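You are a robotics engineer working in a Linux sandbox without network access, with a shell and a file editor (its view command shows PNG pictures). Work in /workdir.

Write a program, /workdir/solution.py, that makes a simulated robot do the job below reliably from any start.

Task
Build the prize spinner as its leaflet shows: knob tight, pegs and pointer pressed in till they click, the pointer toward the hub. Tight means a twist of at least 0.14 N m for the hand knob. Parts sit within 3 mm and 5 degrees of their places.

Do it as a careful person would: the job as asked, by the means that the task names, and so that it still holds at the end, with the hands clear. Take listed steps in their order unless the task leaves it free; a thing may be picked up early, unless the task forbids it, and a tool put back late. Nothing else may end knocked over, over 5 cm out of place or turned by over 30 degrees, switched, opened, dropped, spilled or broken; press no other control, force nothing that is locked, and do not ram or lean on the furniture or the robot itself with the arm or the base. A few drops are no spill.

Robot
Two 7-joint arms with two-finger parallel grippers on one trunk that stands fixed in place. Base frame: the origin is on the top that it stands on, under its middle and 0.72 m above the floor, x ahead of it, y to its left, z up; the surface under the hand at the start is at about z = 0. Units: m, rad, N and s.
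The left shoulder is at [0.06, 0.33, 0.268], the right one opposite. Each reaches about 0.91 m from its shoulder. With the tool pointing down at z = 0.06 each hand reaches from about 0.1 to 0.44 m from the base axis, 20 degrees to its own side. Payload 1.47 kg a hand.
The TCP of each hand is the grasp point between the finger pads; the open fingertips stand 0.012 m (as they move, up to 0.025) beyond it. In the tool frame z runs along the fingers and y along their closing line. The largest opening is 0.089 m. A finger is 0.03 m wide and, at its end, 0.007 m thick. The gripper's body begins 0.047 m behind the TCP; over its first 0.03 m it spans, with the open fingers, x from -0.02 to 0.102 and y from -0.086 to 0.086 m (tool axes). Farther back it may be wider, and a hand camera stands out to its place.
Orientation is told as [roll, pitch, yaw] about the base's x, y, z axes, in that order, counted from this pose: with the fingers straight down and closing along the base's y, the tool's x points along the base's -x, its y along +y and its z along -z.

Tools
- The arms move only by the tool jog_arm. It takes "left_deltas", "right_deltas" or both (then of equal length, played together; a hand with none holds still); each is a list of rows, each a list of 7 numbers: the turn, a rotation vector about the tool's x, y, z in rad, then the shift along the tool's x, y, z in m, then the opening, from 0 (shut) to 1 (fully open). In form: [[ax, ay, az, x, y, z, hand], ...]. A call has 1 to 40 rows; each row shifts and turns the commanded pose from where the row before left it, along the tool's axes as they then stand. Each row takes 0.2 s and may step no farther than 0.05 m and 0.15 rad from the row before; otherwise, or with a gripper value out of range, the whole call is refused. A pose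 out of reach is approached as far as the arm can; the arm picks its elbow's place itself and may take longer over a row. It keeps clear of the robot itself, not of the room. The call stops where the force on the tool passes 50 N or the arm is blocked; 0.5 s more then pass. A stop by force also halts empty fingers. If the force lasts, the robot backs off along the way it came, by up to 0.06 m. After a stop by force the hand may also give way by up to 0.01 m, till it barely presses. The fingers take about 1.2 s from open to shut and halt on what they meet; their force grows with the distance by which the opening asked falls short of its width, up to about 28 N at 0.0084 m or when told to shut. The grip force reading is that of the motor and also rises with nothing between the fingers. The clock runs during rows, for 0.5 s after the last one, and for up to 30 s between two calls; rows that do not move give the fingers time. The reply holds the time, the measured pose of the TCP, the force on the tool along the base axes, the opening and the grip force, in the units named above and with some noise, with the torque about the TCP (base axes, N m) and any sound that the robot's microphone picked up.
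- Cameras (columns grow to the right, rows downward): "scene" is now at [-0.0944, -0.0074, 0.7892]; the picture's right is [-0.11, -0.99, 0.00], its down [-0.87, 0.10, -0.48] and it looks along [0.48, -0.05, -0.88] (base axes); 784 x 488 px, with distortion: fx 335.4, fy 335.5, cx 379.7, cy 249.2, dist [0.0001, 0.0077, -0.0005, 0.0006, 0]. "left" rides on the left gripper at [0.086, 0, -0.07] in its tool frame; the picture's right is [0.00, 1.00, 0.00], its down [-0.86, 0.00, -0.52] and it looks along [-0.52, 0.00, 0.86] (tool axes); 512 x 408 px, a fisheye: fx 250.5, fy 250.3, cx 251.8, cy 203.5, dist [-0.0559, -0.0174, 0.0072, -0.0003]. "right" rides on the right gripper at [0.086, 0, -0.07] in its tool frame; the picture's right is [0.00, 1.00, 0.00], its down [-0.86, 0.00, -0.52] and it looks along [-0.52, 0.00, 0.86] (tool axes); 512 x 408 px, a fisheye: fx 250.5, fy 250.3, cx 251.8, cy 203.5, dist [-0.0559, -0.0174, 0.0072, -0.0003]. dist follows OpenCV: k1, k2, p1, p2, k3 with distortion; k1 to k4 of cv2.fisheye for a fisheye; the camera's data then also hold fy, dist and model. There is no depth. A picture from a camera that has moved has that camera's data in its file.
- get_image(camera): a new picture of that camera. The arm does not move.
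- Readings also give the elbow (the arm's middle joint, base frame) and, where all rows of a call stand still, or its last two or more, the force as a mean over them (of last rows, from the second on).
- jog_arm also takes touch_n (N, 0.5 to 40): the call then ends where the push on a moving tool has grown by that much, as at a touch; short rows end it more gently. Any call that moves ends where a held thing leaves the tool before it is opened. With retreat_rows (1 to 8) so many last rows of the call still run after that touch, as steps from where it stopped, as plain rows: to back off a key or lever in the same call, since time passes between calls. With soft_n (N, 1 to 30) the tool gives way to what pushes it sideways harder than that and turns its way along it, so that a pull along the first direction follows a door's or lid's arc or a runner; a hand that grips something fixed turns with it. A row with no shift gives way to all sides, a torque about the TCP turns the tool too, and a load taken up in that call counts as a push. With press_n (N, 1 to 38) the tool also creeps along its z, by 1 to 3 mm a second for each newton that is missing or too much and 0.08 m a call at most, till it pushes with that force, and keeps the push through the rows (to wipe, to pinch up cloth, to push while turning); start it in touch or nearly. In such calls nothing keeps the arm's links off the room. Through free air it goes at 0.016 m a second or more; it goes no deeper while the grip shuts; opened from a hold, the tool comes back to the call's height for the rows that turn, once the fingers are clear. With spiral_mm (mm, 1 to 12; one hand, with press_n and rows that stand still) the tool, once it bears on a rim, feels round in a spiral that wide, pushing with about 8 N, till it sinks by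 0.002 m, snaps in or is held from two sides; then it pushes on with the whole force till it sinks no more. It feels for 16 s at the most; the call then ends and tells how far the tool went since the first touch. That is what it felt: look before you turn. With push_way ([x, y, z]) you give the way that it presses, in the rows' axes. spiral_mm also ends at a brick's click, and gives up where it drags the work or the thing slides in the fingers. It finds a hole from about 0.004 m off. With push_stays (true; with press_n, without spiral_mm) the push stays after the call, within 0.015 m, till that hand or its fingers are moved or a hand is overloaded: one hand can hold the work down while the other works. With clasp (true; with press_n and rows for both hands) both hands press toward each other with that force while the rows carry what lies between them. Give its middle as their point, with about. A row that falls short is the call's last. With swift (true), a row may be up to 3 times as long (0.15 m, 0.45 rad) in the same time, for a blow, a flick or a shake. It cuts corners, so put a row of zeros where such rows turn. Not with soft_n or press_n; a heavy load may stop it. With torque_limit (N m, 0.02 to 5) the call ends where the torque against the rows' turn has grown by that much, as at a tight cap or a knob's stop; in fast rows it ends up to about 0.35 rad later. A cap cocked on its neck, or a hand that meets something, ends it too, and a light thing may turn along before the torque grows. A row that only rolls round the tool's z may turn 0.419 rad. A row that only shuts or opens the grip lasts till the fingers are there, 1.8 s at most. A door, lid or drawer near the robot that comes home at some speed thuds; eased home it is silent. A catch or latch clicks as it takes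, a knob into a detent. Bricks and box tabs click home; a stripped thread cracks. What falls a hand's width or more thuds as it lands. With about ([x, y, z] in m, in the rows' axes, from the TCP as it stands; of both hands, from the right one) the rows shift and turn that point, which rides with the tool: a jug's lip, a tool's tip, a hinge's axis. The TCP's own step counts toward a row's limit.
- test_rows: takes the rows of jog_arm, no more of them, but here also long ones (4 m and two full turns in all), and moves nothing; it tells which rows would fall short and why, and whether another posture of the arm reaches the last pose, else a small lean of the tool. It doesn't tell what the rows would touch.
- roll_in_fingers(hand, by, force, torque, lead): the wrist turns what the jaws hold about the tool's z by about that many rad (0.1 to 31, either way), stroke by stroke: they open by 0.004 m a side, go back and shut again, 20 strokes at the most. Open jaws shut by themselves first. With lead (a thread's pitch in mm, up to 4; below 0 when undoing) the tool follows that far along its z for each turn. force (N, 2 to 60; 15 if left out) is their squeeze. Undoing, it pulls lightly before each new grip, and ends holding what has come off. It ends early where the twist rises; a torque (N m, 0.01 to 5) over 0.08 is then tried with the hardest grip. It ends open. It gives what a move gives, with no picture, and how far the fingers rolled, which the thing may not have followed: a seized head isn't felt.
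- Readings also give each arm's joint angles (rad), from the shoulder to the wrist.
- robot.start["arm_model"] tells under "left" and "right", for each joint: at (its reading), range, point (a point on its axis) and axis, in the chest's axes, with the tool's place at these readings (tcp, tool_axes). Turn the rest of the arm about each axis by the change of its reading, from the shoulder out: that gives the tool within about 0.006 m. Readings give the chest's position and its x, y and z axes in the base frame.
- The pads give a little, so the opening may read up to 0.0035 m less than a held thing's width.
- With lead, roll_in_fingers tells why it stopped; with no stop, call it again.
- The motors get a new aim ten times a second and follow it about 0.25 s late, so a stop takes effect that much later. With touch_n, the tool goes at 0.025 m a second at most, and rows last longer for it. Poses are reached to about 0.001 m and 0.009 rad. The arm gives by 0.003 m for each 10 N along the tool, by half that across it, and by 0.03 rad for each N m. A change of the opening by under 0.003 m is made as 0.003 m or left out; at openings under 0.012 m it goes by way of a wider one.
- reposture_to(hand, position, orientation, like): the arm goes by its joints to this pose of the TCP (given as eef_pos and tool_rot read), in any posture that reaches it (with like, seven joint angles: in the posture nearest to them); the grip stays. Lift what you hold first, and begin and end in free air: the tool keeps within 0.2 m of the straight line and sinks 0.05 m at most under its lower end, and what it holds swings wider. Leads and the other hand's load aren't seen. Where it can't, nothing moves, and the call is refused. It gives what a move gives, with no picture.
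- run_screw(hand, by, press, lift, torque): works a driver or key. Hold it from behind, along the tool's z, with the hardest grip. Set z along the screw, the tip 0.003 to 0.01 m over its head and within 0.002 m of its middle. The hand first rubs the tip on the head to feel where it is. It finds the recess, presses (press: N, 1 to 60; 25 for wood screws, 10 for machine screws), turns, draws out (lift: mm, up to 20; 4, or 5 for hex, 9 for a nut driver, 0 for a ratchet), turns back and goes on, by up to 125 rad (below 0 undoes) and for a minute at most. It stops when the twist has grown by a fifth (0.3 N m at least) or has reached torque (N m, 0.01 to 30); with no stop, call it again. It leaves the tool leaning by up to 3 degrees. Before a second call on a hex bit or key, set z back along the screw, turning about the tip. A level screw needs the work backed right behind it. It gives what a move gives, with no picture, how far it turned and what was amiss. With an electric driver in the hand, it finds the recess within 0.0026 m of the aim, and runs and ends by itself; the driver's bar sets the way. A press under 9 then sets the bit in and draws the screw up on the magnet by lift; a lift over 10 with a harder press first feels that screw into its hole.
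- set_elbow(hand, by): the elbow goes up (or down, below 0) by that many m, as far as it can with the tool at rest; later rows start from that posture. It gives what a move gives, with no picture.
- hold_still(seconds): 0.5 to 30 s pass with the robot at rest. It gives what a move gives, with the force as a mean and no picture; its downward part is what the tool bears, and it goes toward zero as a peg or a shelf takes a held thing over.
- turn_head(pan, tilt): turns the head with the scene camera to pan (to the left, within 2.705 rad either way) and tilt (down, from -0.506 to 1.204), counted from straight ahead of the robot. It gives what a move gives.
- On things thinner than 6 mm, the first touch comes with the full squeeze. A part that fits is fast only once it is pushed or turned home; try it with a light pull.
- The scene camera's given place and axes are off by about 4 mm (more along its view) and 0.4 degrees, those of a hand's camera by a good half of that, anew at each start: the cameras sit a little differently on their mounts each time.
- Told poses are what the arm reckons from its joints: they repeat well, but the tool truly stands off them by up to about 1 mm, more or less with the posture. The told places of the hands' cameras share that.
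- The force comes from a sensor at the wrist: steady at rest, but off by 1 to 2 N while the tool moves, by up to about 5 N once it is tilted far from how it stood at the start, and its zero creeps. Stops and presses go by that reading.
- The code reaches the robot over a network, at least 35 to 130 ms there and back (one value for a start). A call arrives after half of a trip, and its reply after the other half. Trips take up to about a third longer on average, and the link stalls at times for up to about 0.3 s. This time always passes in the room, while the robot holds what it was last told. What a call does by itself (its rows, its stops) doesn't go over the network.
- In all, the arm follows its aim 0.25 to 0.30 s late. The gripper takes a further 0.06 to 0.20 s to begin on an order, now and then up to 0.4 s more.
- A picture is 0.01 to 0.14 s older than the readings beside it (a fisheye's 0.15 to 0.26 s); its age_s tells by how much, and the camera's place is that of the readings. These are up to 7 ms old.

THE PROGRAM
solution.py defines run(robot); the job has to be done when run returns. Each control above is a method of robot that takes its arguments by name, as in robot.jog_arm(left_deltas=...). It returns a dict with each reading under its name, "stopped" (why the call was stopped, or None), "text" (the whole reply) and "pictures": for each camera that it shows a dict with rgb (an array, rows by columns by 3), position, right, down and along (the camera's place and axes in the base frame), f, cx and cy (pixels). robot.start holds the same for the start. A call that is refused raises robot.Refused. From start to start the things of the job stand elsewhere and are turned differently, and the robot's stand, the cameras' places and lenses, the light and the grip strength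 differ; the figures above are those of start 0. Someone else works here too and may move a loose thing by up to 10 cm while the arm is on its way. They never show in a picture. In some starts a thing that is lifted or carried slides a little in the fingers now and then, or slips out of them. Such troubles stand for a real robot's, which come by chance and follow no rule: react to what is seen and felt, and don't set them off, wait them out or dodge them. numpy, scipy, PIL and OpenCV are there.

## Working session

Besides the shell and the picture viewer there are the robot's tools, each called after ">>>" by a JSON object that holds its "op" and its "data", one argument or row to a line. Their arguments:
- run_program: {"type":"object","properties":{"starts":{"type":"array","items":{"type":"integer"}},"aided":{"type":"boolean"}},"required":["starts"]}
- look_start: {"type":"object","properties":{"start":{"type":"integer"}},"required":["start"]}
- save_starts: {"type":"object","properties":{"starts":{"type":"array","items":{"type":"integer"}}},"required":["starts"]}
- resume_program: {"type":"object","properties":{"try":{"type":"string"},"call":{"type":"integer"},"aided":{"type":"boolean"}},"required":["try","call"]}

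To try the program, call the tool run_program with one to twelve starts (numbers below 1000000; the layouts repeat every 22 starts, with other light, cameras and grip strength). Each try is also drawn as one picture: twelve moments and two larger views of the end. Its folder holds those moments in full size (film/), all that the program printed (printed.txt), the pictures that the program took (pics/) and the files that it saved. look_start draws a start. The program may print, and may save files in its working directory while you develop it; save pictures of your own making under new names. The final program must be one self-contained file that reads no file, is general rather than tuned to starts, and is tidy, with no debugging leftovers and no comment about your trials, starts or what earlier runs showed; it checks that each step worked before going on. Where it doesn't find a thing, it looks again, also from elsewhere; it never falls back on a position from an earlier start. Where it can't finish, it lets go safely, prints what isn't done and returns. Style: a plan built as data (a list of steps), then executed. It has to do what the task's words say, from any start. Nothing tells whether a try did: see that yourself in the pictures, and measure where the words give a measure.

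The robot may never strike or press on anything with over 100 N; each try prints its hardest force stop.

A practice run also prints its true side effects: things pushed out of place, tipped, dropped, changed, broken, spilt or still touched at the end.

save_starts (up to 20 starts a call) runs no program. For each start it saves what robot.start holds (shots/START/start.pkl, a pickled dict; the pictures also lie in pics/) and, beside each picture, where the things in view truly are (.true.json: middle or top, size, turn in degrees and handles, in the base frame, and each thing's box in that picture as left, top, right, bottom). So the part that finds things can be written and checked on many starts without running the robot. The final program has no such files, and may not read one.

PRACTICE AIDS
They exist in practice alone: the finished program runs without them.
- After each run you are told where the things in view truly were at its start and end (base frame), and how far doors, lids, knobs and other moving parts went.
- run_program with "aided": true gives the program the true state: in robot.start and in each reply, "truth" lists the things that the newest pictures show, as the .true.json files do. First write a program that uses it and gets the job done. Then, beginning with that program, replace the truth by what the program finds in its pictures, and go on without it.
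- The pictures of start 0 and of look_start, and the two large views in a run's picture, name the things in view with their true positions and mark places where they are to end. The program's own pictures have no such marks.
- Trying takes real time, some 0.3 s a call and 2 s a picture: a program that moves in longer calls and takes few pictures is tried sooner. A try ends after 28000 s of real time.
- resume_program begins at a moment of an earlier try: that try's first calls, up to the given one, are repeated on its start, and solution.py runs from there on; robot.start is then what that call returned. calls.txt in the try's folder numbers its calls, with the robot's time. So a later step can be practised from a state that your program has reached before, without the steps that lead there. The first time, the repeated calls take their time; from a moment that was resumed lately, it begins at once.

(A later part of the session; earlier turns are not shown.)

```bash
cd /workdir; sed -n 1,430p src/e_work.py
```

```text
# ------------------------------------------------------------------ the work

SEATS = {"collar": 0.0, "bearing": 0.014, "wheel": 0.023, "washer": 0.050, "knob": 0.055}    # over the deck
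AXLE_SHOULDER, AXLE_TIP = 0.0548, 0.062
AXLE = Shape([Prism(circle(3.85, 16), 0, 54.8, 1.5)])
LEAN = 0.2              # lets a hand work close to its shoulder
STATION = -1.5 * SECTOR     # where on the wheel, seen from the axle, the pegs are pressed in
ROCKING = 0.04          # the wheel tips by this angle under a peg that is pressed in
NUDGE = [1 * MM, 1 * MM, 0, 0, 0, 0]
TURNING = [0, 0, 0, 0, 0, 0.05]
SPINNING = [3 * MM, 3 * MM, 0.1 * MM, 0.002, 0.002, 0.1]
PLAY = {WHEEL: [2 * MM, 2 * MM, 0, 0.01, 0.01, 0.03], KNOB: [2 * MM, 0, 0, 0, 0, 0],     # how a part may sit in the fingers
        POINTER: [3 * MM, 1 * MM, 0, 0.01, 0.04, 0.05]}
OTHER_WIDTHS = {TOPPLED[PEG]: [0.03], TOPPLED[POINTER]: [0.016, 0.027, 0.033]}
FLANK = 0.2             # the turn that lays a flank of the pointer's head flat on a pad
HOLE = Shape([], [trace(circle(3.5, 24), 0)])
BESIDE_SOCKET = SOCKET - 0.02 * Y      # where the held pointer's tenon shows against the plain deck
SOCKET_RIM = Shape([], [PLINTH.shape.marks])
TENON = Shape([Prism(rectangle(-5, 5, -5, 5), 0, 12.5, 1.5), Prism(rectangle(-7.8, 7.8, -7.8, 7.8), 12.5, 30, 2)],
              plain=POINTER.shape.solids[:2])
PEG_LENGTH, PEG_DEPTH, TENON_DEPTH = 0.030, 0.008, 0.012
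FAR_LIMIT = 0.52        # the hands stay short of this, as the leaflets lean back from here
PEG_TILT = 0.26         # a tilted peg dips into its hole from farther off
RIM_DEPTH = 3.0 * MM    # how far the rocking wheel's rim sinks under a peg
HOLDING = 0.36          # a peg stays put in the fingers up to this share of their squeeze
RECLINE, BOW = 1.05, 0.55   # how far a hand that rights a toppled part may lean from its camera and toward it
BOARD_MIDDLE = np.array([0.065, 0.05, 0])   # in the plinth's axes
BENCHES = {"left": Pose(np.array([0.035, 0.125, 0])).spun(math.pi / 2),     # free places in the board's axes,
           "right": Pose(np.array([0.06, -0.335, 0])).spun(-math.pi / 2)}   # turned toward their hand's side
TIGHT = 0.18            # N m, with a margin over what is asked


class Workshop:
    """What is known about the kit, and the skills that build it."""

    def __init__(self, robot):
        self.hands = {side: Hand(robot, side) for side in ("left", "right")}
        self.board = None
        self.plinth = None
        self.loose_wheel = None     # its pose while it waits on the board
        self.wheel = None           # its pose, once it is on the axle
        self.stack = []             # the parts on the axle
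        self.pegged = set()         # the holes that hold a peg
        self.proud = None           # the hole whose peg has not clicked yet
        self.pointer = None         # its pose, once it is in the socket
        self.sighted = {}           # where loose parts were last seen
        self.height_error = 0.0     # by how much the wheel seems too high
        self.peg_offsets = []       # how far beside its hole's seen place each peg went in
        self.failed_grasps = 0
        self.slid = np.zeros(3)     # how far the spinner has been slid out of the way

    # ---- looking

    def seat(self, part):
        return self.plinth.shifted(UP * SEATS[part.name])

    def peg_seat(self, hole):
        return self.wheel @ Pose(HOLES[hole] - UP * PEG_DEPTH)

    def built(self):
        """The shapes and poses of what has been fitted so far."""
        return ([(part.shape, self.wheel if part is WHEEL else self.seat(part)) for part in self.stack]
                + [(PEG.shape, self.peg_seat(hole)) for hole in self.pegged])

    def solids(self):
        """The shapes and poses of all that a loose part may lie on or against."""
        waiting = [] if BEARING in self.stack else [(WHEEL.shape, self.loose_wheel)]
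        return [(FURNITURE, self.board), (PLINTH.shape, self.plinth), *waiting, *self.built()]

    def tops(self):
        """The heights of the spinner's faces that a loose part may have come to rest on."""
        return [self.plinth.at[2]] + ([self.wheel.place(WHEEL.eye)[2]] if self.wheel else [])

    def bears(self, point, overhang):
        """Whether there is a floor at point for a loose part that may reach so far over its edge."""
        x, y, _ = self.plinth.inverse().place(point)
        off_plinth = max(-0.09 - x, x - 0.14, abs(y) - 0.09)
        off_wheel = math.hypot(x, y) - 0.095 if self.wheel else math.inf
        if point[2] > DECK + 0.015:
            return off_wheel < overhang
        if point[2] > RACK_TOP + 0.005:
            return off_plinth < overhang and off_wheel > -overhang
        if point[2] < BOARD / 2 and FURNITURE.holds(self.board.inverse().place(point), -5 * MM):
            return False
        return off_plinth > -overhang and point[0] < FAR_LIMIT + overhang

    def rests(self, part):
        return [*part.rests, *self.tops()] if part.small else part.rests

    def loose(self, view, part, middle, reach, rests=None):
        """The poses of the loose parts of this kind within reach of middle."""
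        eye = view.camera.at
        seated = np.reshape([self.peg_seat(hole).place(PEG.middle) - eye for hole in self.pegged], (-1, 3))

        def possible(point):
            in_line = np.linalg.norm(np.cross(seated, unit(point + UP * 0.01 - eye)), axis=1) < 0.7 * PEG.width
            return not part.small or (self.bears(point, part.fallen * part.height / 3) and not in_line.any())

        blinds = self.solids() if part.fallen else self.built()
        return find(view, part, middle, reach, blinds, rests or self.rests(part), possible)

    def spot(self, view, part, middle, reach, wary):
        """Pairs of a kind and a pose for such loose parts; toppled ones are looked for when wary."""
        standing = self.loose(view, part, middle, reach)
        fallen = []
        if wary and part in TOPPLED:
            fallen = [pose for pose in self.loose(view, TOPPLED[part], middle, reach)
                      if all(view.between(pose.place(part.middle), other.place(part.middle)) > 0.07 for other in standing)]
        found = [(part, pose) for pose in standing] + [(TOPPLED[part], pose) for pose in fallen[:3]]
        return sorted(found, key=lambda pair: self.in_peg_rack(*pair))

    def in_peg_rack(self, kind, pose):
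        return kind is PEG and np.linalg.norm(level(self.board.place(RACK_HOLES) - pose.at), axis=1).min() < 0.008

    def lookout(self, hand, target, twist, height=0.2, lean=None):
        """A pose from which the hand's camera looks down on target."""
        yaw = hand.outward(target) + twist
        at = level(target) + 0.03 * heading(yaw) + UP * height
        at[0] = np.clip(at[0], 0.27, FAR_LIMIT - 0.12)
        cramped = np.linalg.norm(level(at - hand.shoulder)) < 0.24
        return Pose(at, downward(yaw, LEAN * cramped * math.cos(twist) if lean is None else lean))

    def overlook(self, hand):
        """Goes to where the hand's camera sees the whole spinner."""
        hand.travel(self.lookout(hand, self.plinth.at, 0.7, 0.21), None if hand.load else FULL_WIDTH)

    def views(self, hand, around):
        """Yields a view of around, and then views of all the hand's side of the board."""
        for twist in (0.6, 2.4):
            for target in (around, *(np.array([0.33, y * hand.sign, 0.0]) for y in (0.37, 0.2, 0.03))):
                hand.travel(self.lookout(hand, target, twist), FULL_WIDTH)
                yield hand.look()

    def locate(self, hand, part, around):
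        for view in self.views(hand, around):
            for pose in self.loose(view, part, view.camera.at, 0.22):
                return pose
        raise Trouble(f"the {part.name} is nowhere to be seen")

    def places(self, hand, part):
        """Yields where a loose part seems to be: the places noted earlier, then those that new views show."""
        noted, lost = self.sighted.setdefault(part, []), hand.lost_at is not None
        around = hand.lost_at if lost else np.array([0.32, 0.28 * hand.sign, 0.0])
        while noted:
            yield noted.pop(0)
        for number, view in enumerate(self.views(hand, around)):
            # A peg that was lost is sought before another is taken from the rack.
            noted += [pose.at + level(pose.axes @ part.middle) for kind, pose in self.spot(view, part, view.camera.at, 0.22, lost)
                      if not (lost and number < 3 and self.in_peg_rack(kind, pose))]
            while noted:
                yield noted.pop(0)
        hand.lost_at = around

    def calibrate(self, hand, wheel):
        """Learns how the hand's camera sits, from four views of the wheel."""
        views = []
        for twist, lean in ((0.7, 0.3), (0.7, -0.2), (2.0, 0.0), (1.35, 0.0)):
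            hand.travel(self.lookout(hand, wheel.at, twist, max(0.165, wheel.at[2] + 0.12), lean), FULL_WIDTH)
            views.append(hand.look())
        mount, wheel, miss = calibrate(views, WHEEL.shape, wheel)
        print("  calibrate", hand.side, mount[:3] / MM, np.degrees(mount[3:]), wheel.at / MM, np.degrees(wheel.tilt), miss)  #dbg
        if miss > 0.6 or np.linalg.norm(mount[:3]) > 0.01:
            raise Trouble("the views of the wheel do not agree")
        hand.mount = mount
        return wheel

    def follow(self, hand, view):
        """Updates where the spinner stands from a view; tells by how much it had moved."""
        before, held = self.plinth, hand.shown_load(view)
        if self.wheel:
            blinds = held + [item for item in self.built() if item[0] is not WHEEL.shape]
            sighting = clearest(fit([view], WHEEL.shape, self.wheel.spun(angle), SPINNING, 5, blinds)
                                for angle in (0, -0.04, 0.04))
            if sighting.support < 0.7:
                sighting = settle_wheel(view, self.wheel, SPINNING, blinds)
            found = [sighting.pose] if sighting.support > 0.6 else find(view, WHEEL, before.at, 0.13, held, [self.wheel.at[2]])
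            if not found:
                raise Trouble("the wheel is not to be seen on the axle")
            self.wheel = Pose(level(found[0].at) + UP * self.wheel.at[2]).spun(found[0].yaw)
            self.plinth = Pose(level(self.wheel.at) + UP * before.at[2], before.axes)
        else:
            sighting = fit([view], PLINTH.shape, before, ON_BOARD, 5, held + self.built())
            found = [sighting.pose] if sighting.support > 0.55 else find(view, PLINTH, before.at, 0.13, held, [DECK])
            if not found:
                raise Trouble("the plinth is not to be seen")
            self.plinth = Pose(found[0].at).spun(found[0].yaw)
            self.plinth = fit([view], AXLE, self.plinth, [0.5 * MM, 0.5 * MM, 0, 0, 0, 0], 2, held + self.built()).pose
        print("   follow", found[0].at / MM, "yaw %.2f tilt %.2f sup %.2f" % (np.degrees(found[0].yaw), np.degrees(found[0].tilt), sighting.support), sighting.count)  #dbg
        return np.linalg.norm(level(self.plinth.at - before.at))

    def survey(self, hand):
        """Sees afresh where the spinner stands, which holes hold a peg, and whether the pointer stands in its socket."""
        self.overlook(hand)
        view = hand.look()
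        self.follow(hand, view)
        if self.wheel:
            held = hand.shown_load(view)
            self.plinth = clearest(fit([view], PLINTH.shape, self.plinth.spun(angle), TURNING, 5, held + self.built())
                                   for angle in np.radians(np.arange(-45, 46, 3))).pose
            blinds = held + [(part.shape, self.seat(part)) for part in self.stack if part is not WHEEL]
            for hole in range(len(HOLES)):
                empty = fit([view], HOLE, Pose(self.wheel.place(HOLES[hole])), NUDGE, 2, blinds).support
                taken = fit([view], PEG.shape, self.peg_seat(hole), NUDGE, 2, blinds).support
                print("   survey", hole, hole in self.pegged, "%.2f %.2f" % (empty, taken))  #dbg
                if empty > 0.8 and taken < 0.5:
                    self.pegged.discard(hole)
                elif taken > 0.8 and empty < 0.8 and hole not in self.pegged:
                    self.pegged.add(hole)
                    self.proud = hole
            self.proud = self.proud if self.proud in self.pegged else None
            print("   plinth yaw %.2f" % np.degrees(self.plinth.yaw))  #dbg
        if self.pointer:
            seat = self.plinth @ Pose(SOCKET - UP * TENON_DEPTH)
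            sighting = fit([view], POINTER.shape, seat, np.add(NUDGE, TURNING), 3, [(PLINTH.shape, self.plinth), *self.built()])
            print("  pointer", (sighting.pose.at - self.pointer.at) / MM, sighting.support, sighting.count)  #dbg
            self.pointer, hand.lost_at = (sighting.pose, None) if sighting.support > 0.5 else (None, seat.at)

    def check_hold(self, hand, view, lifted=True):
        """Updates how the held part sits in the fingers."""
        part, hold = hand.load.part, hand.load.hold
        before = view.tool @ hold.shifted(Y * (np.median(hand.middles or [0.0]) - hold.at[1]))
        spread = np.array(PLAY.get(part, [2 * MM, 0, 0, 0, 0.02, 0]))
        sighting = clearest(fit([view], part.shape, before, spread, reach) for reach in (3, 8))
        # A part that has slid down in the fingers shows as if it had come toward the camera.
        toward_camera = (sighting.pose.place(part.eye) - before.place(part.eye)) @ view.tool.axes[:, 0]
        if lifted and (toward_camera > (1.3 if part is PEG else 0.7) * MM or sighting.support < 0.5):
            print("   slid?", toward_camera / MM, sighting.support)  #dbg
            spread[[0, 2]] = 0.3 * MM, 5 * MM
            slid = clearest(fit([view], part.shape, before.shifted(UP * -drop * MM), spread, 5) for drop in (2, 5, 8))
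            sighting = slid if slid.support > sighting.support - 0.1 else sighting
        change = before.inverse() @ sighting.pose  #dbg
        print("   hold", part.name, (sighting.pose.at - before.at) @ view.tool.axes / MM, np.degrees(turn_vector(change.axes)), "sup %.2f" % sighting.support, sighting.count, "tw %.2f" % (toward_camera / MM))  #dbg
        if sighting.support < 0.4:
            raise Trouble(f"the {part.name} does not sit right in the fingers")
        hand.load.hold = view.tool.inverse() @ sighting.pose

    # ---- picking up and putting back

    def grasps(self, hand, part, pose):
        """The tool's poses and openings for taking the part at pose, the handiest first."""
        cramped = np.linalg.norm(level(pose.at - hand.shoulder)) < 0.23
        twists = (0.6, 2.7, 0.95, 3.05, 2.35, 3.4) if cramped else (0.6, 1.65, 2.7, 0.95, 2.0, 3.05, 1.3, 2.35, 3.4)
        attitudes = [(hand.outward(pose.at) + twist, math.copysign(LEAN, math.cos(twist)) if cramped else LEAN * (part is PEG))
                     for twist in twists]
        if part is POINTER:
            attitudes = [(pose.yaw + math.pi + FLANK, 0.0), (pose.yaw + math.pi - FLANK, 0.0)]
        elif part is WASHER and abs(pose.at[2] - RAILS) < 3 * MM:
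            attitudes.insert(0, (self.plinth.yaw + math.pi, 0.0))
        for aside, margin in ((0, 0.026), (0, 0.01), (0.007, 0.01), (-0.007, 0.01)):
            for yaw, lean in attitudes:
                axes = downward(yaw, lean)
                height = max(part.grip_height, 1 * MM + FINGER_WIDTH / 2 * abs(math.sin(lean))) + 5 * MM
                at = UP * height - axes[:, 2] * (FINGERTIP - 5 * MM) + aside * heading(yaw)
                yield Pose(pose.at + at, axes), part.width + margin

    def toppled_grasps(self, hand, part, pose):
        """The tool's poses and openings that bring the fingertips level with a toppled part's waist, the handiest first."""
        bench, plumb = self.bench(hand), abs(pose.axes[2, 2]) > 0.9
        way = bench.yaw if plumb else bearing(pose.axes[:, 2])
        waist, across = pose.place(UP * part.grip_height), heading(way + math.pi / 2)
        reach = (pose.place(part.shape.rims) - waist) @ across
        waist, span = waist + across * (reach.min() + reach.max()) / 2, np.ptp(reach)
        laid_out = np.linalg.norm(level(waist - bench.at)) < 0.03 and abs(wrap(way - bench.yaw)) < 0.35
        if laid_out and pose.tilt > RECLINE / 2 and not part.flat:
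            yield Pose(waist, downward(way, RECLINE)) @ Pose(np.array([FINGER_WIDTH / 2, 0, -FINGERTIP])), span + 0.016
        choices = [(waist, way + angle, aside, span + (0.01 if aside else 0.016))
                   for angle in np.radians(np.arange(180, -180, -30 if plumb else -180)) for aside in (0, 0.009, -0.009)]
        if part is TOPPLED[PEG] and not plumb:
            choices += [(pose.place(UP * PEG_LENGTH / 2), way + quarter, aside, PEG_LENGTH + 0.012)
                        for quarter in (math.pi / 2, -math.pi / 2) for aside in (0, 0.011, -0.011)]
        for point, yaw, aside, opening in choices:
            if abs(wrap(yaw - hand.outward(point))) > 0.5:
                yield Pose(point + UP * FINGERTIP + aside * heading(yaw), downward(yaw)), opening

    def choose_grasp(self, hand, part, pose, obstacles):
        """The handiest grasp that the hand comes down to freely, if any; after a failed grasp, the next one."""
        def is_free(tool, opening, things):
            points = tool.place(hand_points(opening))
            return (points @ [1, 0, -0.25]).max() < FAR_LIMIT and not any(
                shape.hides(place.inverse().place(points), place.inverse().place(pose.at + UP * 10), 2 * MM).any()
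                for shape, place in things)

        grasps = (self.toppled_grasps if part.fallen else self.grasps)(hand, part, pose)
        free = [grasp for grasp in grasps if is_free(*grasp, obstacles)]
        free = [grasp for grasp in free if is_free(*grasp, [(FURNITURE, self.board.shifted(UP * -3 * MM))])] or free
        print("   grasp: %d free" % len(free), self.failed_grasps)  #dbg
        return free[self.failed_grasps % len(free)] if free else None

    def neighbours(self, view, part, pose):
        """The shapes and poses of the loose things around a part.  What shows in its very place is itself, unless much taller."""
        middle, own = pose.place(part.middle), 0.01 + part.fallen * part.height / 3
        return [(other.shape, there) for other in (PEG, POINTER, KNOB, COLLAR, BEARING)
                for there in self.loose(view, other, middle, 0.07)
                if np.linalg.norm(level(there.at - middle)) > own or other.height > part.height + 0.03]

    def hover(self, hand, part, pose, neighbours):
        """Goes over the part with a grasp that is free, and gives that; else it tries to make room."""
        choice = self.choose_grasp(hand, part, pose, [(PLINTH.shape, self.plinth), *self.built(), *neighbours])
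        if choice:
            grasp, opening = choice
            jut = pose.place(part.shape.rims)[:, 2].max() - pose.place(UP * part.grip_height)[2]
            return grasp if hand.alight(grasp.shifted(UP * (jut + 0.02)), opening) else None
        beside = self.wheel and self.plinth.inverse().place(pose.at)[1] < -0.09
        if beside and not self.slid.any() and self.choose_grasp(hand, part, pose, neighbours):
            self.slide_spinner(hand, 0.06 * self.plinth.axes[:, 1])
        return None

    def measure(self, far, near, part, pose):
        """The pose of a part as two views show it, given its pose in the far one; None if they disagree."""
        second = self.loose(near, part, pose.at + level(pose.axes @ part.middle), 0.02)
        if part.fallen:
            return measure_toppled([far, near], part, [pose, (second or [pose])[0]], self.solids())
        if second and part.small:
            foot = crossing([far, near], [pose.place(part.eye), second[0].place(part.eye)]) - part.eye
            print("   foot", foot / MM)  #dbg
            misses = abs(np.array(self.rests(part)) + self.height_error - foot[2])
            misses[0] -= 2 * MM
            second = self.loose(near, part, foot, 0.008, [self.rests(part)[misses.argmin()]]) if misses.min() < 6 * MM else []
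        return Pose(second[0].at).spun(second[0].yaw) if second else None

    def approach(self, hand, part, place):
        """Measures a sighted part from two sides, and stops over it; gives its kind, its pose and the grasp, if it is there."""
        hand.travel(self.lookout(hand, place, 1.5, 0.18), part.width + 0.026)
        far = hand.look()
        for kind in [part, TOPPLED[part]] if part in TOPPLED else [part]:
            for pose in self.loose(far, kind, place, 0.025)[:1 + kind.fallen]:
                neighbours = self.neighbours(far, kind, pose)
                pose = self.hover(hand, kind, pose, neighbours) and self.measure(far, hand.look(), kind, pose)
                grasp = pose and self.hover(hand, kind, pose, neighbours)
                if grasp:
                    on_board = not kind.fallen and pose.at[2] < self.tops()[0] - MM
                    return kind, pose.shifted(UP * self.height_error * on_board), grasp
        return None

    def reach_down(self, hand, part, grasp):
        """Goes down to the grasp, and around a toppled part as much deeper as it can; tells whether it got there."""
        if not part.fallen:
            return hand.feel_to(grasp, 6) or hand.tool.at[2] < grasp.at[2] + 1.5 * MM
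        if not hand.feel_to(grasp.shifted(UP * -9 * MM), 3):
            hand.ease(1 * MM)
        return hand.tool.at[2] < grasp.at[2]

    def take(self, hand, part, pose, grasp):
        """Grips the part and lifts it; tells whether the hand has it."""
        opening = hand.opening
        if self.reach_down(hand, part, grasp):
            hand.tare()
            hand.grip(0.0)
            print("  gripped", hand.width, (hand.tool.at - grasp.at) / MM)  #dbg
            if any(-4 * MM < hand.width - width < 2.5 * MM for width in (part.width, *OTHER_WIDTHS.get(part, ()))):
                view = hand.look()
                pose = pose.spun(wrap(tool_yaw(view.tool) - pose.yaw) * (part.round and not part.fallen))
                hold = view.tool.inverse() @ pose
                hand.load, hand.lost_at = Load(part, hold.shifted(-Y * hold.place(part.middle)[1]), pose), None
                print("   centred by", hold.at[1] / MM)  #dbg
                if not part.fallen and part not in (PEG, POINTER):
                    self.check_hold(hand, view, lifted=False)
                # What seems to lie about, or to stand on the wheel, may be something fixed.
                if (part.fallen or pose.at[2] > self.tops()[0] + 0.01) and hand.tug(5 * MM):
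                    hand.release()
                    self.survey(hand)
        if not hand.load:
            hand.grip(opening)
        hand.rise()
        return bool(hand.load)

    def fetch(self, hand, part):
        """Takes up a loose part as it stands or lies."""
        for place in self.places(hand, part):
            try:
                found = self.approach(hand, part, place)
                if found and self.take(hand, *found):
                    return
            finally:
                self.failed_grasps = 0 if hand.load else self.failed_grasps + 1
        raise Trouble(f"no {part.name} could be found and picked up")

    def bench(self, hand):
        return self.board @ BENCHES[hand.side]

    def lay_out(self, hand):
        """Sets a toppled part on the bench: upright if the wrist can right it, else so that a next grasp can."""
        part, hold, bench = hand.load.part, hand.load.hold, self.bench(hand)
        lean = np.clip(math.atan2(hold.axes[0, 2], -hold.axes[2, 2]), -BOW, RECLINE)
        home = part.resting(bench.at, downward(bench.yaw + math.pi * (lean < 0), lean) @ hold.axes)
        reclined = hand.tool.tilt < math.pi - RECLINE / 2
        if home.tilt > (1.1 if part.flat else 0.05) and not reclined:
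            axes = turn(UP * (bench.yaw - bearing(hand.carried.axes[:, 2]))) @ hand.carried.axes
            within_reach = 0.6 < hand.twist(hand.holding_at(Pose(bench.at, axes))) < 5.6
            home = part.resting(bench.at, axes if within_reach else turn(UP * math.pi) @ axes)
        print("   lay out: lean %.2f tilt %.2f" % (lean, home.tilt), reclined)  #dbg
        hand.load.home = home
        self.put_back(hand)

    def pick(self, hand, part):
        """Takes up a loose part, unless the hand holds it already.  One that has toppled is stood up first."""
        for _ in range(7):
            if not hand.load:
                self.fetch(hand, part)
            if hand.load.part is part:
                return
            self.lay_out(hand)
            hand.lost_at = self.bench(hand).at
            self.sighted[part] = [hand.lost_at]
        raise Trouble(f"the {part.name} does not stay upright")

    def put_back(self, hand):
        """Sets down what the hand holds at its home, and clears the hand away."""
        if hand.load:
            part, home = hand.load.part, hand.load.home
            hand.travel(hand.holding_at(home.shifted(UP * 0.02)))
            if is_racked(part, home.shifted(UP * -self.height_error)):
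                hand.tap_in(home.shifted(UP * (RACK_TOP - RACK)), 3 * MM)
            depth = (6 if part.fallen else 2) * MM
            hand.feel_to(hand.aim.shifted(UP * (home.at[2] - hand.carried.at[2] - depth)), 2.5)
            print("   put back", (hand.carried.at - home.at) / MM, hand.stopped)  #dbg
            hand.release(0.006)
        hand.rise()

    def slide_spinner(self, hand, by):
        """Slides the whole spinner over the board, holding it by the wheel's hub."""
        self.survey(hand)
        hub = Pose(self.wheel.at + UP * (WHEEL.grip_height + 2 * MM + FINGERTIP), downward(self.plinth.yaw + 2.4))
        hand.travel(hub.shifted(UP * 0.04), WHEEL.width + 0.02)
        if not hand.feel_to(hub, 5):
            raise Trouble("the fingers met the knob")
        hand.grip(0.0)
        hand.feel_to(hub.shifted(by), 25)
```

```bash
cd /workdir; sed -n 431,840p src/e_work.py
```

```text
        print("  slide", hand.stopped, (hand.tool.at - hub.at) / MM, hand.force, hand.width)  #dbg
        hand.ease()
        hand.grip(WHEEL.width + 0.02)
        moved = level(hand.tool.at - hub.at)
        self.wheel, self.plinth, self.slid = self.wheel.shifted(moved), self.plinth.shifted(moved), self.slid + moved
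        self.survey(hand)

    def park(self, hand):
        hand.travel(self.lookout(hand, np.array([0.3, 0.28 * hand.sign, 0.0]), 0.7, 0.22))

    # ---- the steps

    def prepare_left(self, hand):
        self.loose_wheel = self.calibrate(hand, self.locate(hand, WHEEL, np.array([0.35, 0.25, 0.0])))
        self.sighted[WHEEL] = [self.loose_wheel.at]

    def find_plinth(self, hand):
        self.plinth = self.locate(hand, PLINTH, np.array([0.31, -0.04, 0.0]))
        self.board = Pose(level(self.plinth.place(BOARD_MIDDLE)) + UP * BOARD).spun(self.plinth.yaw)

    def prepare_right(self, hand):
        self.park(self.hands["left"])
        wheel = self.calibrate(hand, self.wheel)
        self.wheel = Pose(wheel.at).spun(wheel.yaw)
        self.plinth = Pose(wheel.at - UP * SEATS["wheel"], self.plinth.axes)
        self.height_error = self.plinth.at[2] - DECK

    def over_axle(self, hand, height):
        """The held part's pose on the axle's line, at that height over the deck."""
        upright = Pose(self.plinth.at + UP * height)
        if hand.load.part is WHEEL:
            pose = upright.spun(self.plinth.yaw)
            if 0.6 < hand.twist(hand.holding_at(pose)) < 3.5:
                return pose
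        return upright.spun(hand.outward(upright.at) + 1.35 - tool_yaw(hand.holding_at(upright)))

    def line_up(self, hand):
        """Brings the held part just over the axle's tip."""
        for _ in range(3):
            tool = hand.holding_at(self.over_axle(hand, AXLE_TIP + 0.015))
            if hand.load.part is WHEEL:
                hand.travel(tool.shifted(Y * 0.13 + UP * 0.04))
                view, known = hand.look(), self.plinth
                if self.follow(hand, view) < 2.5 * MM:
                    self.plinth = known
                self.check_hold(hand, view)
                hand.travel(hand.holding_at(self.over_axle(hand, AXLE_TIP + 0.015)))
                break
            hand.travel(tool)
            view = hand.look()
            self.check_hold(hand, view)
            if self.follow(hand, view) < 5 * MM:
                break
        hand.move(hand.holding_at(self.over_axle(hand, AXLE_TIP + 2 * MM)), 0.01)

    def thread(self, hand, part):
        """Slides a ring or the wheel down the axle."""
        if part not in self.stack:
            self.pick(hand, part)
            self.line_up(hand)
            if not (hand.feel_to(hand.holding_at(self.over_axle(hand, AXLE_SHOULDER + 2 * MM)), 4)
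                    and hand.tap_in(self.over_axle(hand, AXLE_SHOULDER), 3 * MM)):
                hand.move(hand.tool.shifted(UP * 0.012))
                raise Trouble(f"the {part.name} did not slide onto the axle")
            seat = self.seat(part).at[2] + 1.5 * MM
            for _ in range(4):
                hand.feel_to(hand.aim.shifted(UP * (seat - hand.carried.at[2])), 4)
                print("  lowered to", (hand.carried.at - self.plinth.at) / MM, hand.force)  #dbg
                if hand.carried.at[2] < seat + 2.5 * MM:
                    break
            pose = hand.carried
            hand.ease()
            hand.release()
            hand.rise()
            if part is WHEEL:
                self.wheel = self.seat(WHEEL).spun(pose.yaw - self.plinth.yaw)
            self.stack.append(part)
        self.check_seated(hand, part)

    def looks_seated(self, hand, part):
        view = hand.look()
        self.follow(hand, view)
        if part is WHEEL:
            sighting = fit([view], part.shape, self.wheel, FREE)
        else:
            blinds = [(PLINTH.shape, self.plinth)]
            sighting = fit([view], part.shape, self.seat(part), [0.2 * MM, 0.2 * MM, 3 * MM, 0, 0, 0], 3, blinds)
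        print("  seated", part.name, (sighting.pose.at - self.seat(part).at) / MM, sighting.support)  #dbg
        return sighting.support > 0.35 and sighting.pose.at[2] < self.seat(part).at[2] + 3 * MM

    def check_seated(self, hand, part):
        if not self.looks_seated(hand, part):
            self.overlook(hand)
            if not self.looks_seated(hand, part):
                self.stack.remove(part)
                self.wheel, hand.lost_at = None if part is WHEEL else self.wheel, self.plinth.at
                raise Trouble(f"the {part.name} is not in its place")

    def start_thread(self, hand, part):
        """Turns the knob onto the thread until it holds against a light pull."""
        self.pick(hand, part)
        self.line_up(hand)
        hand.tare()
        if hand.feel_to(hand.aim.shifted(UP * -0.008), 2.5):
            raise Trouble("the knob missed the axle")
        print("  knob touch", (hand.carried.at - self.plinth.at) / MM, hand.force)  #dbg
        hand.jog([hand.aim.spun(-0.1 * n) for n in range(1, 8)], press_n=4)
        print("  knob start", (hand.carried.at - self.plinth.at) / MM, hand.force, hand.torque)  #dbg
        if not hand.tug(4 * MM):
            self.put_back(hand)
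            raise Trouble("the knob has not caught the thread")
        hand.release(0.008)
        self.stack.append(part)

    def screw_on(self, hand, part):
        """Starts the knob on the thread and turns it tight."""
        if part not in self.stack:
            self.start_thread(hand, part)
        on_axle = level(self.plinth.at)
        for _ in range(6):
            height = min(hand.tool.at[2], self.seat(part).at[2] + 0.006 + part.grip_height + FINGERTIP)
            hand.travel(Pose(on_axle + UP * height, downward(hand.outward(on_axle) + 0.8)), part.width + 0.008)
            hand.roll(by=25, force=15, torque=0.2, lead=1.0)
            print("  rolled", (hand.tool.at - self.plinth.at) / MM, hand.stopped, hand.force, hand.twist(hand.tool))  #dbg
            if hand.stopped:
                break
        hand.grip(0.0)
        idle = hand.torque[2]
        for _ in range(8):
            hand.jog([hand.aim.spun(-0.01)])
            twist = hand.torque[2] - idle
            print("  twist", twist, np.degrees(tool_yaw(hand.tool)), idle)  #dbg
            if twist > TIGHT:
                break
        hand.ease()
        hand.grip(part.width + 0.012)
        if twist <= TIGHT:
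            raise Trouble("the knob is not tight yet")
        hand.rise()
        self.check_seated(hand, part)

    def hole_bearing(self, hole):
        """How far the hole lies anticlockwise from the station."""
        return wrap(self.wheel.yaw + bearing(HOLES[hole]) - self.plinth.yaw - STATION)

    def empty_holes(self):
        return [hole for hole in range(len(HOLES)) if hole not in self.pegged]

    def station_hole(self):
        return min(self.empty_holes(), key=lambda hole: abs(self.hole_bearing(hole)))

    def over_hole(self, hand, point, tilt=ROCKING):
        """The tool's pose that holds the peg's end at point, its top tilted outward, with the camera outside."""
        outward = bearing(point - self.wheel.at)
        upright = Pose(point).spun(outward + math.pi - tool_yaw(hand.holding_at(Pose(point))))
        return hand.holding_at(Pose(point, turn(tilt * np.cross(UP, heading(outward))) @ upright.axes))

    def aim_peg(self, hand):
        """Holds the peg over the next hole and sees both in one picture; gives the hole and its mouth."""
        for _ in range(3):
            if abs(self.hole_bearing(self.station_hole())) > 0.6 * SECTOR:
                self.put_back(hand)
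                raise Trouble("the wheel has spun on")
            mouth = self.wheel.place(HOLES[self.station_hole()])
            hand.travel(self.over_hole(hand, mouth + UP * 0.023))
            view = hand.look()
            self.check_hold(hand, view)
            self.follow(hand, view)
            hole = self.station_hole()
            rim = fit([view], HOLE, Pose(self.wheel.place(HOLES[hole])), NUDGE, 3, hand.shown_load(view))
            print("   rim", (rim.pose.at - self.wheel.place(HOLES[hole])) @ view.tool.axes / MM, "sup %.2f" % rim.support, rim.count)  #dbg
            if rim.support > 0.7 and rim.count >= 14 and np.linalg.norm(rim.pose.at - mouth) < 0.012:
                return hole, rim.pose.at
        raise Trouble("the next hole is not to be seen")

    def enter_hole(self, hand, mouth, attempt):
        """Slides the tilted peg across the hole, rights it and pushes lightly; tells whether it sank in."""
        outward = unit(level(mouth - self.wheel.at))
        along = np.cross(UP, outward)
        side, radial, _ = sunflower(attempt)
        target = mouth + along * (side + sum(self.peg_offsets) / (len(self.peg_offsets) + 0.5)) + outward * radial / 2

        def pose(tilt, out, height):
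            return self.over_hole(hand, target + (outward * out + UP * height) * MM, tilt)

        hand.move(pose(PEG_TILT, -1.5, 3), 0.01)
        hand.tare()
        hand.jog([pose(PEG_TILT, -1.5, height) for height in (1.5, 0, -1.2)])
        offset = (hand.carried.at - mouth) @ along
        hand.jog([pose(PEG_TILT, out, -2) for out in (-1.5, -0.9, -0.3, 0.3, 0.9, 0.9)]
                 + [pose(*row) for row in np.linspace([PEG_TILT, 0.9, -2], [ROCKING, 0.2, -3.6], 6)[1:]])
        print("  try %d aim %.2f at %.2f out %.2f F %.1f" % (attempt, (target - mouth) @ along / MM, offset / MM, (hand.carried.at - mouth) @ outward / MM, hand.pressure))  #dbg
        depths, forces = [mouth[2] - hand.carried.at[2]], [hand.pressure]
        firm, softness = max(2.5, forces[0]), 0.0
        steps = hand.push(hand.load.hold.at, target + outward * 0.2 * MM, 1 * MM)
        while firm < 5 and forces[-1] < min(firm + 4.5, 8) and depths[-1] < RIM_DEPTH + PEG_DEPTH:
            depths.append(mouth[2] - next(steps))
            forces.append(max(hand.pressure, forces[-1]))
            if forces[-1] > firm + 2:
                softness = (depths[-1] - np.interp(firm, forces, depths)) / (forces[-1] - firm)
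                if softness < 0.08 * MM:
                    break
        print("   slope %.2f" % (softness / MM))  #dbg
        if softness > 0.18 * MM or hand.clicked:
            self.peg_offsets.append(offset)
            return True
        slid = np.interp(firm, forces, depths) - RIM_DEPTH - 0.08 * MM * (firm - 2.5)
        if abs(slid) > 0.8 * MM:
            print("   slid", slid / MM)  #dbg
            hand.load.hold = hand.load.hold.nudged(np.r_[UP * 0.7 * slid, 0, 0, 0])
        return firm >= 5 and hand.tug(depths[-1] + 4 * MM)

    def wedge_peg(self, hand, mouth, wrings):
        """Pushes the peg on as hard as the fingers can hold it."""
        line = mouth - 0.5 * MM * unit(level(mouth - self.wheel.at))
        for height in hand.push(hand.load.hold.at, line, 1.4 * MM):
            if hand.pressure > HOLDING * hand.squeeze and not hand.clicked:
                hand.wring()
                wrings -= 1
            if hand.clicked or not wrings or height < mouth[2] - RIM_DEPTH - PEG_DEPTH - MM:
                return

    def set_peg(self, hand):
        """Leaves the held peg standing fast in the next hole, between the loosened fingers."""
        for attempt in range(16):
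            if hand.load.hold.at[2] < FINGERTIP + PEG.grip_height - 4 * MM:
                self.put_back(hand)
                self.pick(hand, PEG)
            hole, mouth = self.aim_peg(hand)
            if self.enter_hole(hand, mouth, attempt):
                self.wedge_peg(hand, mouth, 3)
                if hand.clicked:
                    break
                if hand.tug(0.011):
                    self.wedge_peg(hand, mouth, 1)
                    break
            else:
                hand.ease(0.01)
        else:
            raise Trouble("the peg does not find its hole")
        self.pegged.add(hole)
        self.proud = None if hand.clicked else hole
        self.wheel = self.wheel.spun(wrap(bearing(hand.carried.at - self.wheel.at) - bearing(self.peg_seat(hole).at - self.wheel.at)))
        hand.ease(2.5 * MM)
        hand.release(1.5 * MM)

    def press_home(self, hand, part, seat, proud):
        """Presses with the shut fingers on the top of a part that stands proud of its seat, until it clicks."""
        top = seat.at + UP * (part.height + proud)
        over = Pose(top + UP * (FINGERTIP + 8 * MM), downward(tool_yaw(hand.tool)))
        hand.grip(hand.width + 0.01)
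        hand.move(hand.aim.shifted(UP * max(0.0, over.at[2] + 4 * MM - hand.aim.at[2])), 0.01)
        hand.travel(over, 0.0)
        hand.grip(0.0)
        hand.move(over.shifted(UP * -7 * MM))
        hand.tare()
        for height in hand.push(UP * FINGERTIP, top, 1.6 * MM):
            if hand.clicked or hand.pressure > 28 or hand.drag > 7 or height < top[2] - 0.014:
                break
        home = hand.clicked or (hand.pressure > 28 and hand.drag < 7 and height < top[2] - proud + 1 * MM)
        hand.ease(0.012)
        if not home:
            raise Trouble(f"the {part.name} did not click")

    def fit_peg(self, hand, part, number):
        """Presses a peg into the next hole until it clicks."""
        while len(self.pegged) < number or self.proud is not None:
            if self.proud is None:
                if not hand.load and hand.lost_at is None:
                    self.turn_wheel(hand)
                self.pick(hand, PEG)
                self.set_peg(hand)
            else:
                self.press_home(hand, part, self.peg_seat(self.proud), 6 * MM)
                self.proud = None

    def check_pegs(self, hand):
        """Makes sure that every hole holds a peg."""
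        self.survey(hand)
        self.fit_peg(hand, PEG, len(HOLES))
        self.turn_wheel(hand)

    def turn_wheel(self, hand):
        """Turns the wheel by its pegs until an empty hole is at the station, or else until it stands as it was put on."""
        for _ in range(10):
            if self.empty_holes():
                angle = min((SECTOR / 2 - self.hole_bearing(hole)) % (2 * math.pi) for hole in self.empty_holes()) - SECTOR / 2
            else:
                angle = wrap(self.plinth.yaw - self.wheel.yaw)
            if abs(angle) < (SECTOR / 2 if self.empty_holes() else 0.05):
                return
            angle = np.clip(angle, -SECTOR, 1.25 * SECTOR)
            hole = min(self.pegged, key=lambda hole: abs(self.hole_bearing(hole) + angle / 2 - SECTOR / 2))
            self.straddle(hand, hole)
            self.crank(hand, angle)
            self.follow(hand, hand.look())
        raise Trouble("the wheel does not stay where it is turned")

    def straddle(self, hand, hole):
        """Takes a seated peg loosely between the fingers."""
        def around_peg():
            seat = self.peg_seat(hole).at
            return Pose(seat + UP * (PEG.grip_height + 2 * MM + FINGERTIP), downward(bearing(seat - self.wheel.at) + math.pi))

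        astray = hand.tool.place(UP * FINGERTIP) - around_peg().place(UP * FINGERTIP)
        if np.linalg.norm(level(astray)) > 6 * MM or astray[2] > 4 * MM:
            for _ in range(3):
                over = around_peg().shifted(UP * 0.024)
                hand.travel(over, PEG.width + 0.02)
                self.follow(hand, hand.look())
                if np.linalg.norm(level(around_peg().at - over.at)) < 3 * MM:
                    break
            if not hand.feel_to(around_peg(), 4):
                raise Trouble("the fingers met the peg")
            hand.grip(PEG.width + 1.5 * MM)

    def crank(self, hand, angle):
        """Turns the wheel by the peg that stands loosely between the fingers."""
        axle = Pose(self.wheel.at)
        arm = axle.inverse() @ hand.aim
        count = max(1, math.ceil(abs(angle) / 0.07))
        shares = 0.5 - 0.5 * np.cos(np.linspace(0, math.pi, count + 1)[1:])
        hand.jog([axle.spun(angle * share) @ arm for share in shares])
        self.wheel = self.wheel.spun(angle)
        hand.grip(PEG.width + 0.014)
        hand.rise()

    def gauge_pointer(self, hand):
        """Learns how far the held pointer reaches down, by a touch on the deck beside its socket."""
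        over = Pose(BESIDE_SOCKET + UP * 0.075)
        hand.travel(hand.holding_at(self.plinth @ over))
        self.follow(hand, hand.look())
        hand.travel(hand.holding_at(self.plinth @ over))
        hand.move(hand.aim.shifted(UP * -0.06), 0.02)
        if hand.feel_to(hand.aim.shifted(UP * -0.025), 2.5):
            raise Trouble("the pointer did not meet the deck")
        print("  gauge", (hand.carried.at[2] - self.plinth.at[2]) / MM)  #dbg
        hand.load.hold = hand.tool.inverse() @ hand.carried.shifted(UP * (self.plinth.at[2] - hand.carried.at[2]))
        hand.ease(0.012)

    def check_pointer_hold(self, hand, view):
        """Updates how the pointer is turned and tipped in the fingers, and where its tenon is."""
        head = view.tool @ hand.load.hold @ Pose(POINTER.eye)
        guesses = [head.spun(angle).nudged(np.r_[0, 0, 0, Y * pitch]) @ Pose(-POINTER.eye)
                   for angle in (0, -FLANK, FLANK) for pitch in (0, -0.08, 0.08)]
        whole = clearest(fit([view], POINTER.shape, guess, PLAY[POINTER], reach) for guess in guesses for reach in (3, 8))
        tenon = fit([view], TENON, whole.pose, NUDGE, 3)
        change = (view.tool @ hand.load.hold).inverse() @ whole.pose  #dbg
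        print("   hold pointer", change.at / MM, np.degrees(turn_vector(change.axes)), "sup %.2f" % whole.support, "tenon", (tenon.pose.at - whole.pose.at) / MM, "%.2f" % tenon.support)  #dbg
        if whole.support < 0.4:
            raise Trouble("the pointer does not sit right in the fingers")
        hand.load.hold = view.tool.inverse() @ (tenon if tenon.support > 0.5 else whole).pose

    def set_pointer(self, hand):
        """Leaves the held pointer standing in its socket."""
        self.gauge_pointer(hand)
        hand.move(hand.holding_at(self.plinth @ Pose(BESIDE_SOCKET + UP * 0.025)), 0.02)
        view = hand.look()
        self.check_pointer_hold(hand, view)
        blinds = self.built() + hand.shown_load(view)
        plinth = fit([view], PLINTH.shape, self.plinth, np.add(NUDGE, TURNING), 8, blinds).pose
        socket = fit([view], SOCKET_RIM, plinth, NUDGE, 3, blinds)
        print("  socket", socket.pose.at / MM, np.degrees(socket.pose.yaw), socket.support, socket.count)  #dbg
        if socket.support < 0.6:
            raise Trouble("the socket is not to be seen")
        mouth = socket.pose @ Pose(SOCKET)
        hand.move(hand.holding_at(mouth.shifted(UP * 0.015)), 0.01)
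        if not hand.feel_to(hand.holding_at(mouth.shifted(UP * 3 * MM)), 4) or not hand.tap_in(mouth, 3 * MM):
            raise Trouble("the pointer missed its socket")
        for height in hand.push(hand.load.hold.at, hand.carried.at, 1.6 * MM):
            if hand.pressure > 5 or height < mouth.at[2] - TENON_DEPTH - 5 * MM:
                break
        if height > mouth.at[2] - TENON_DEPTH / 2:
            hand.ease(0.012)
            raise Trouble("the pointer sticks in its socket")
        self.pointer = mouth.shifted(UP * -TENON_DEPTH)
        hand.ease()
        hand.release(2 * MM)

    def fit_pointer(self, hand, part):
        """Presses the pointer into its socket, its tip toward the hub."""
        if not self.pointer:
            self.pick(hand, part)
            self.set_pointer(hand)
        self.press_home(hand, part, self.pointer, 2 * MM)

    def slide_back(self, hand):
        """Brings the spinner back to its place if it was slid out of the way."""
        if np.linalg.norm(self.slid) > 0.01:
            self.slide_spinner(hand, -self.slid)

    def inspect(self, hand):
        """Looks the finished spinner over."""
        self.survey(hand)
        if self.empty_holes() or not self.pointer:
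            raise Trouble("a peg or the pointer is not to be seen in its place")

    def recover(self, hand):
        """Frees the hand after a trouble and looks at the spinner again."""
        if not hand.load and hand.opening < 0.06:
            hand.grip(hand.width + 0.008)
        self.sighted.clear()
        hand.rise()
        if self.plinth and hand.mount.any():
            self.survey(hand)
```

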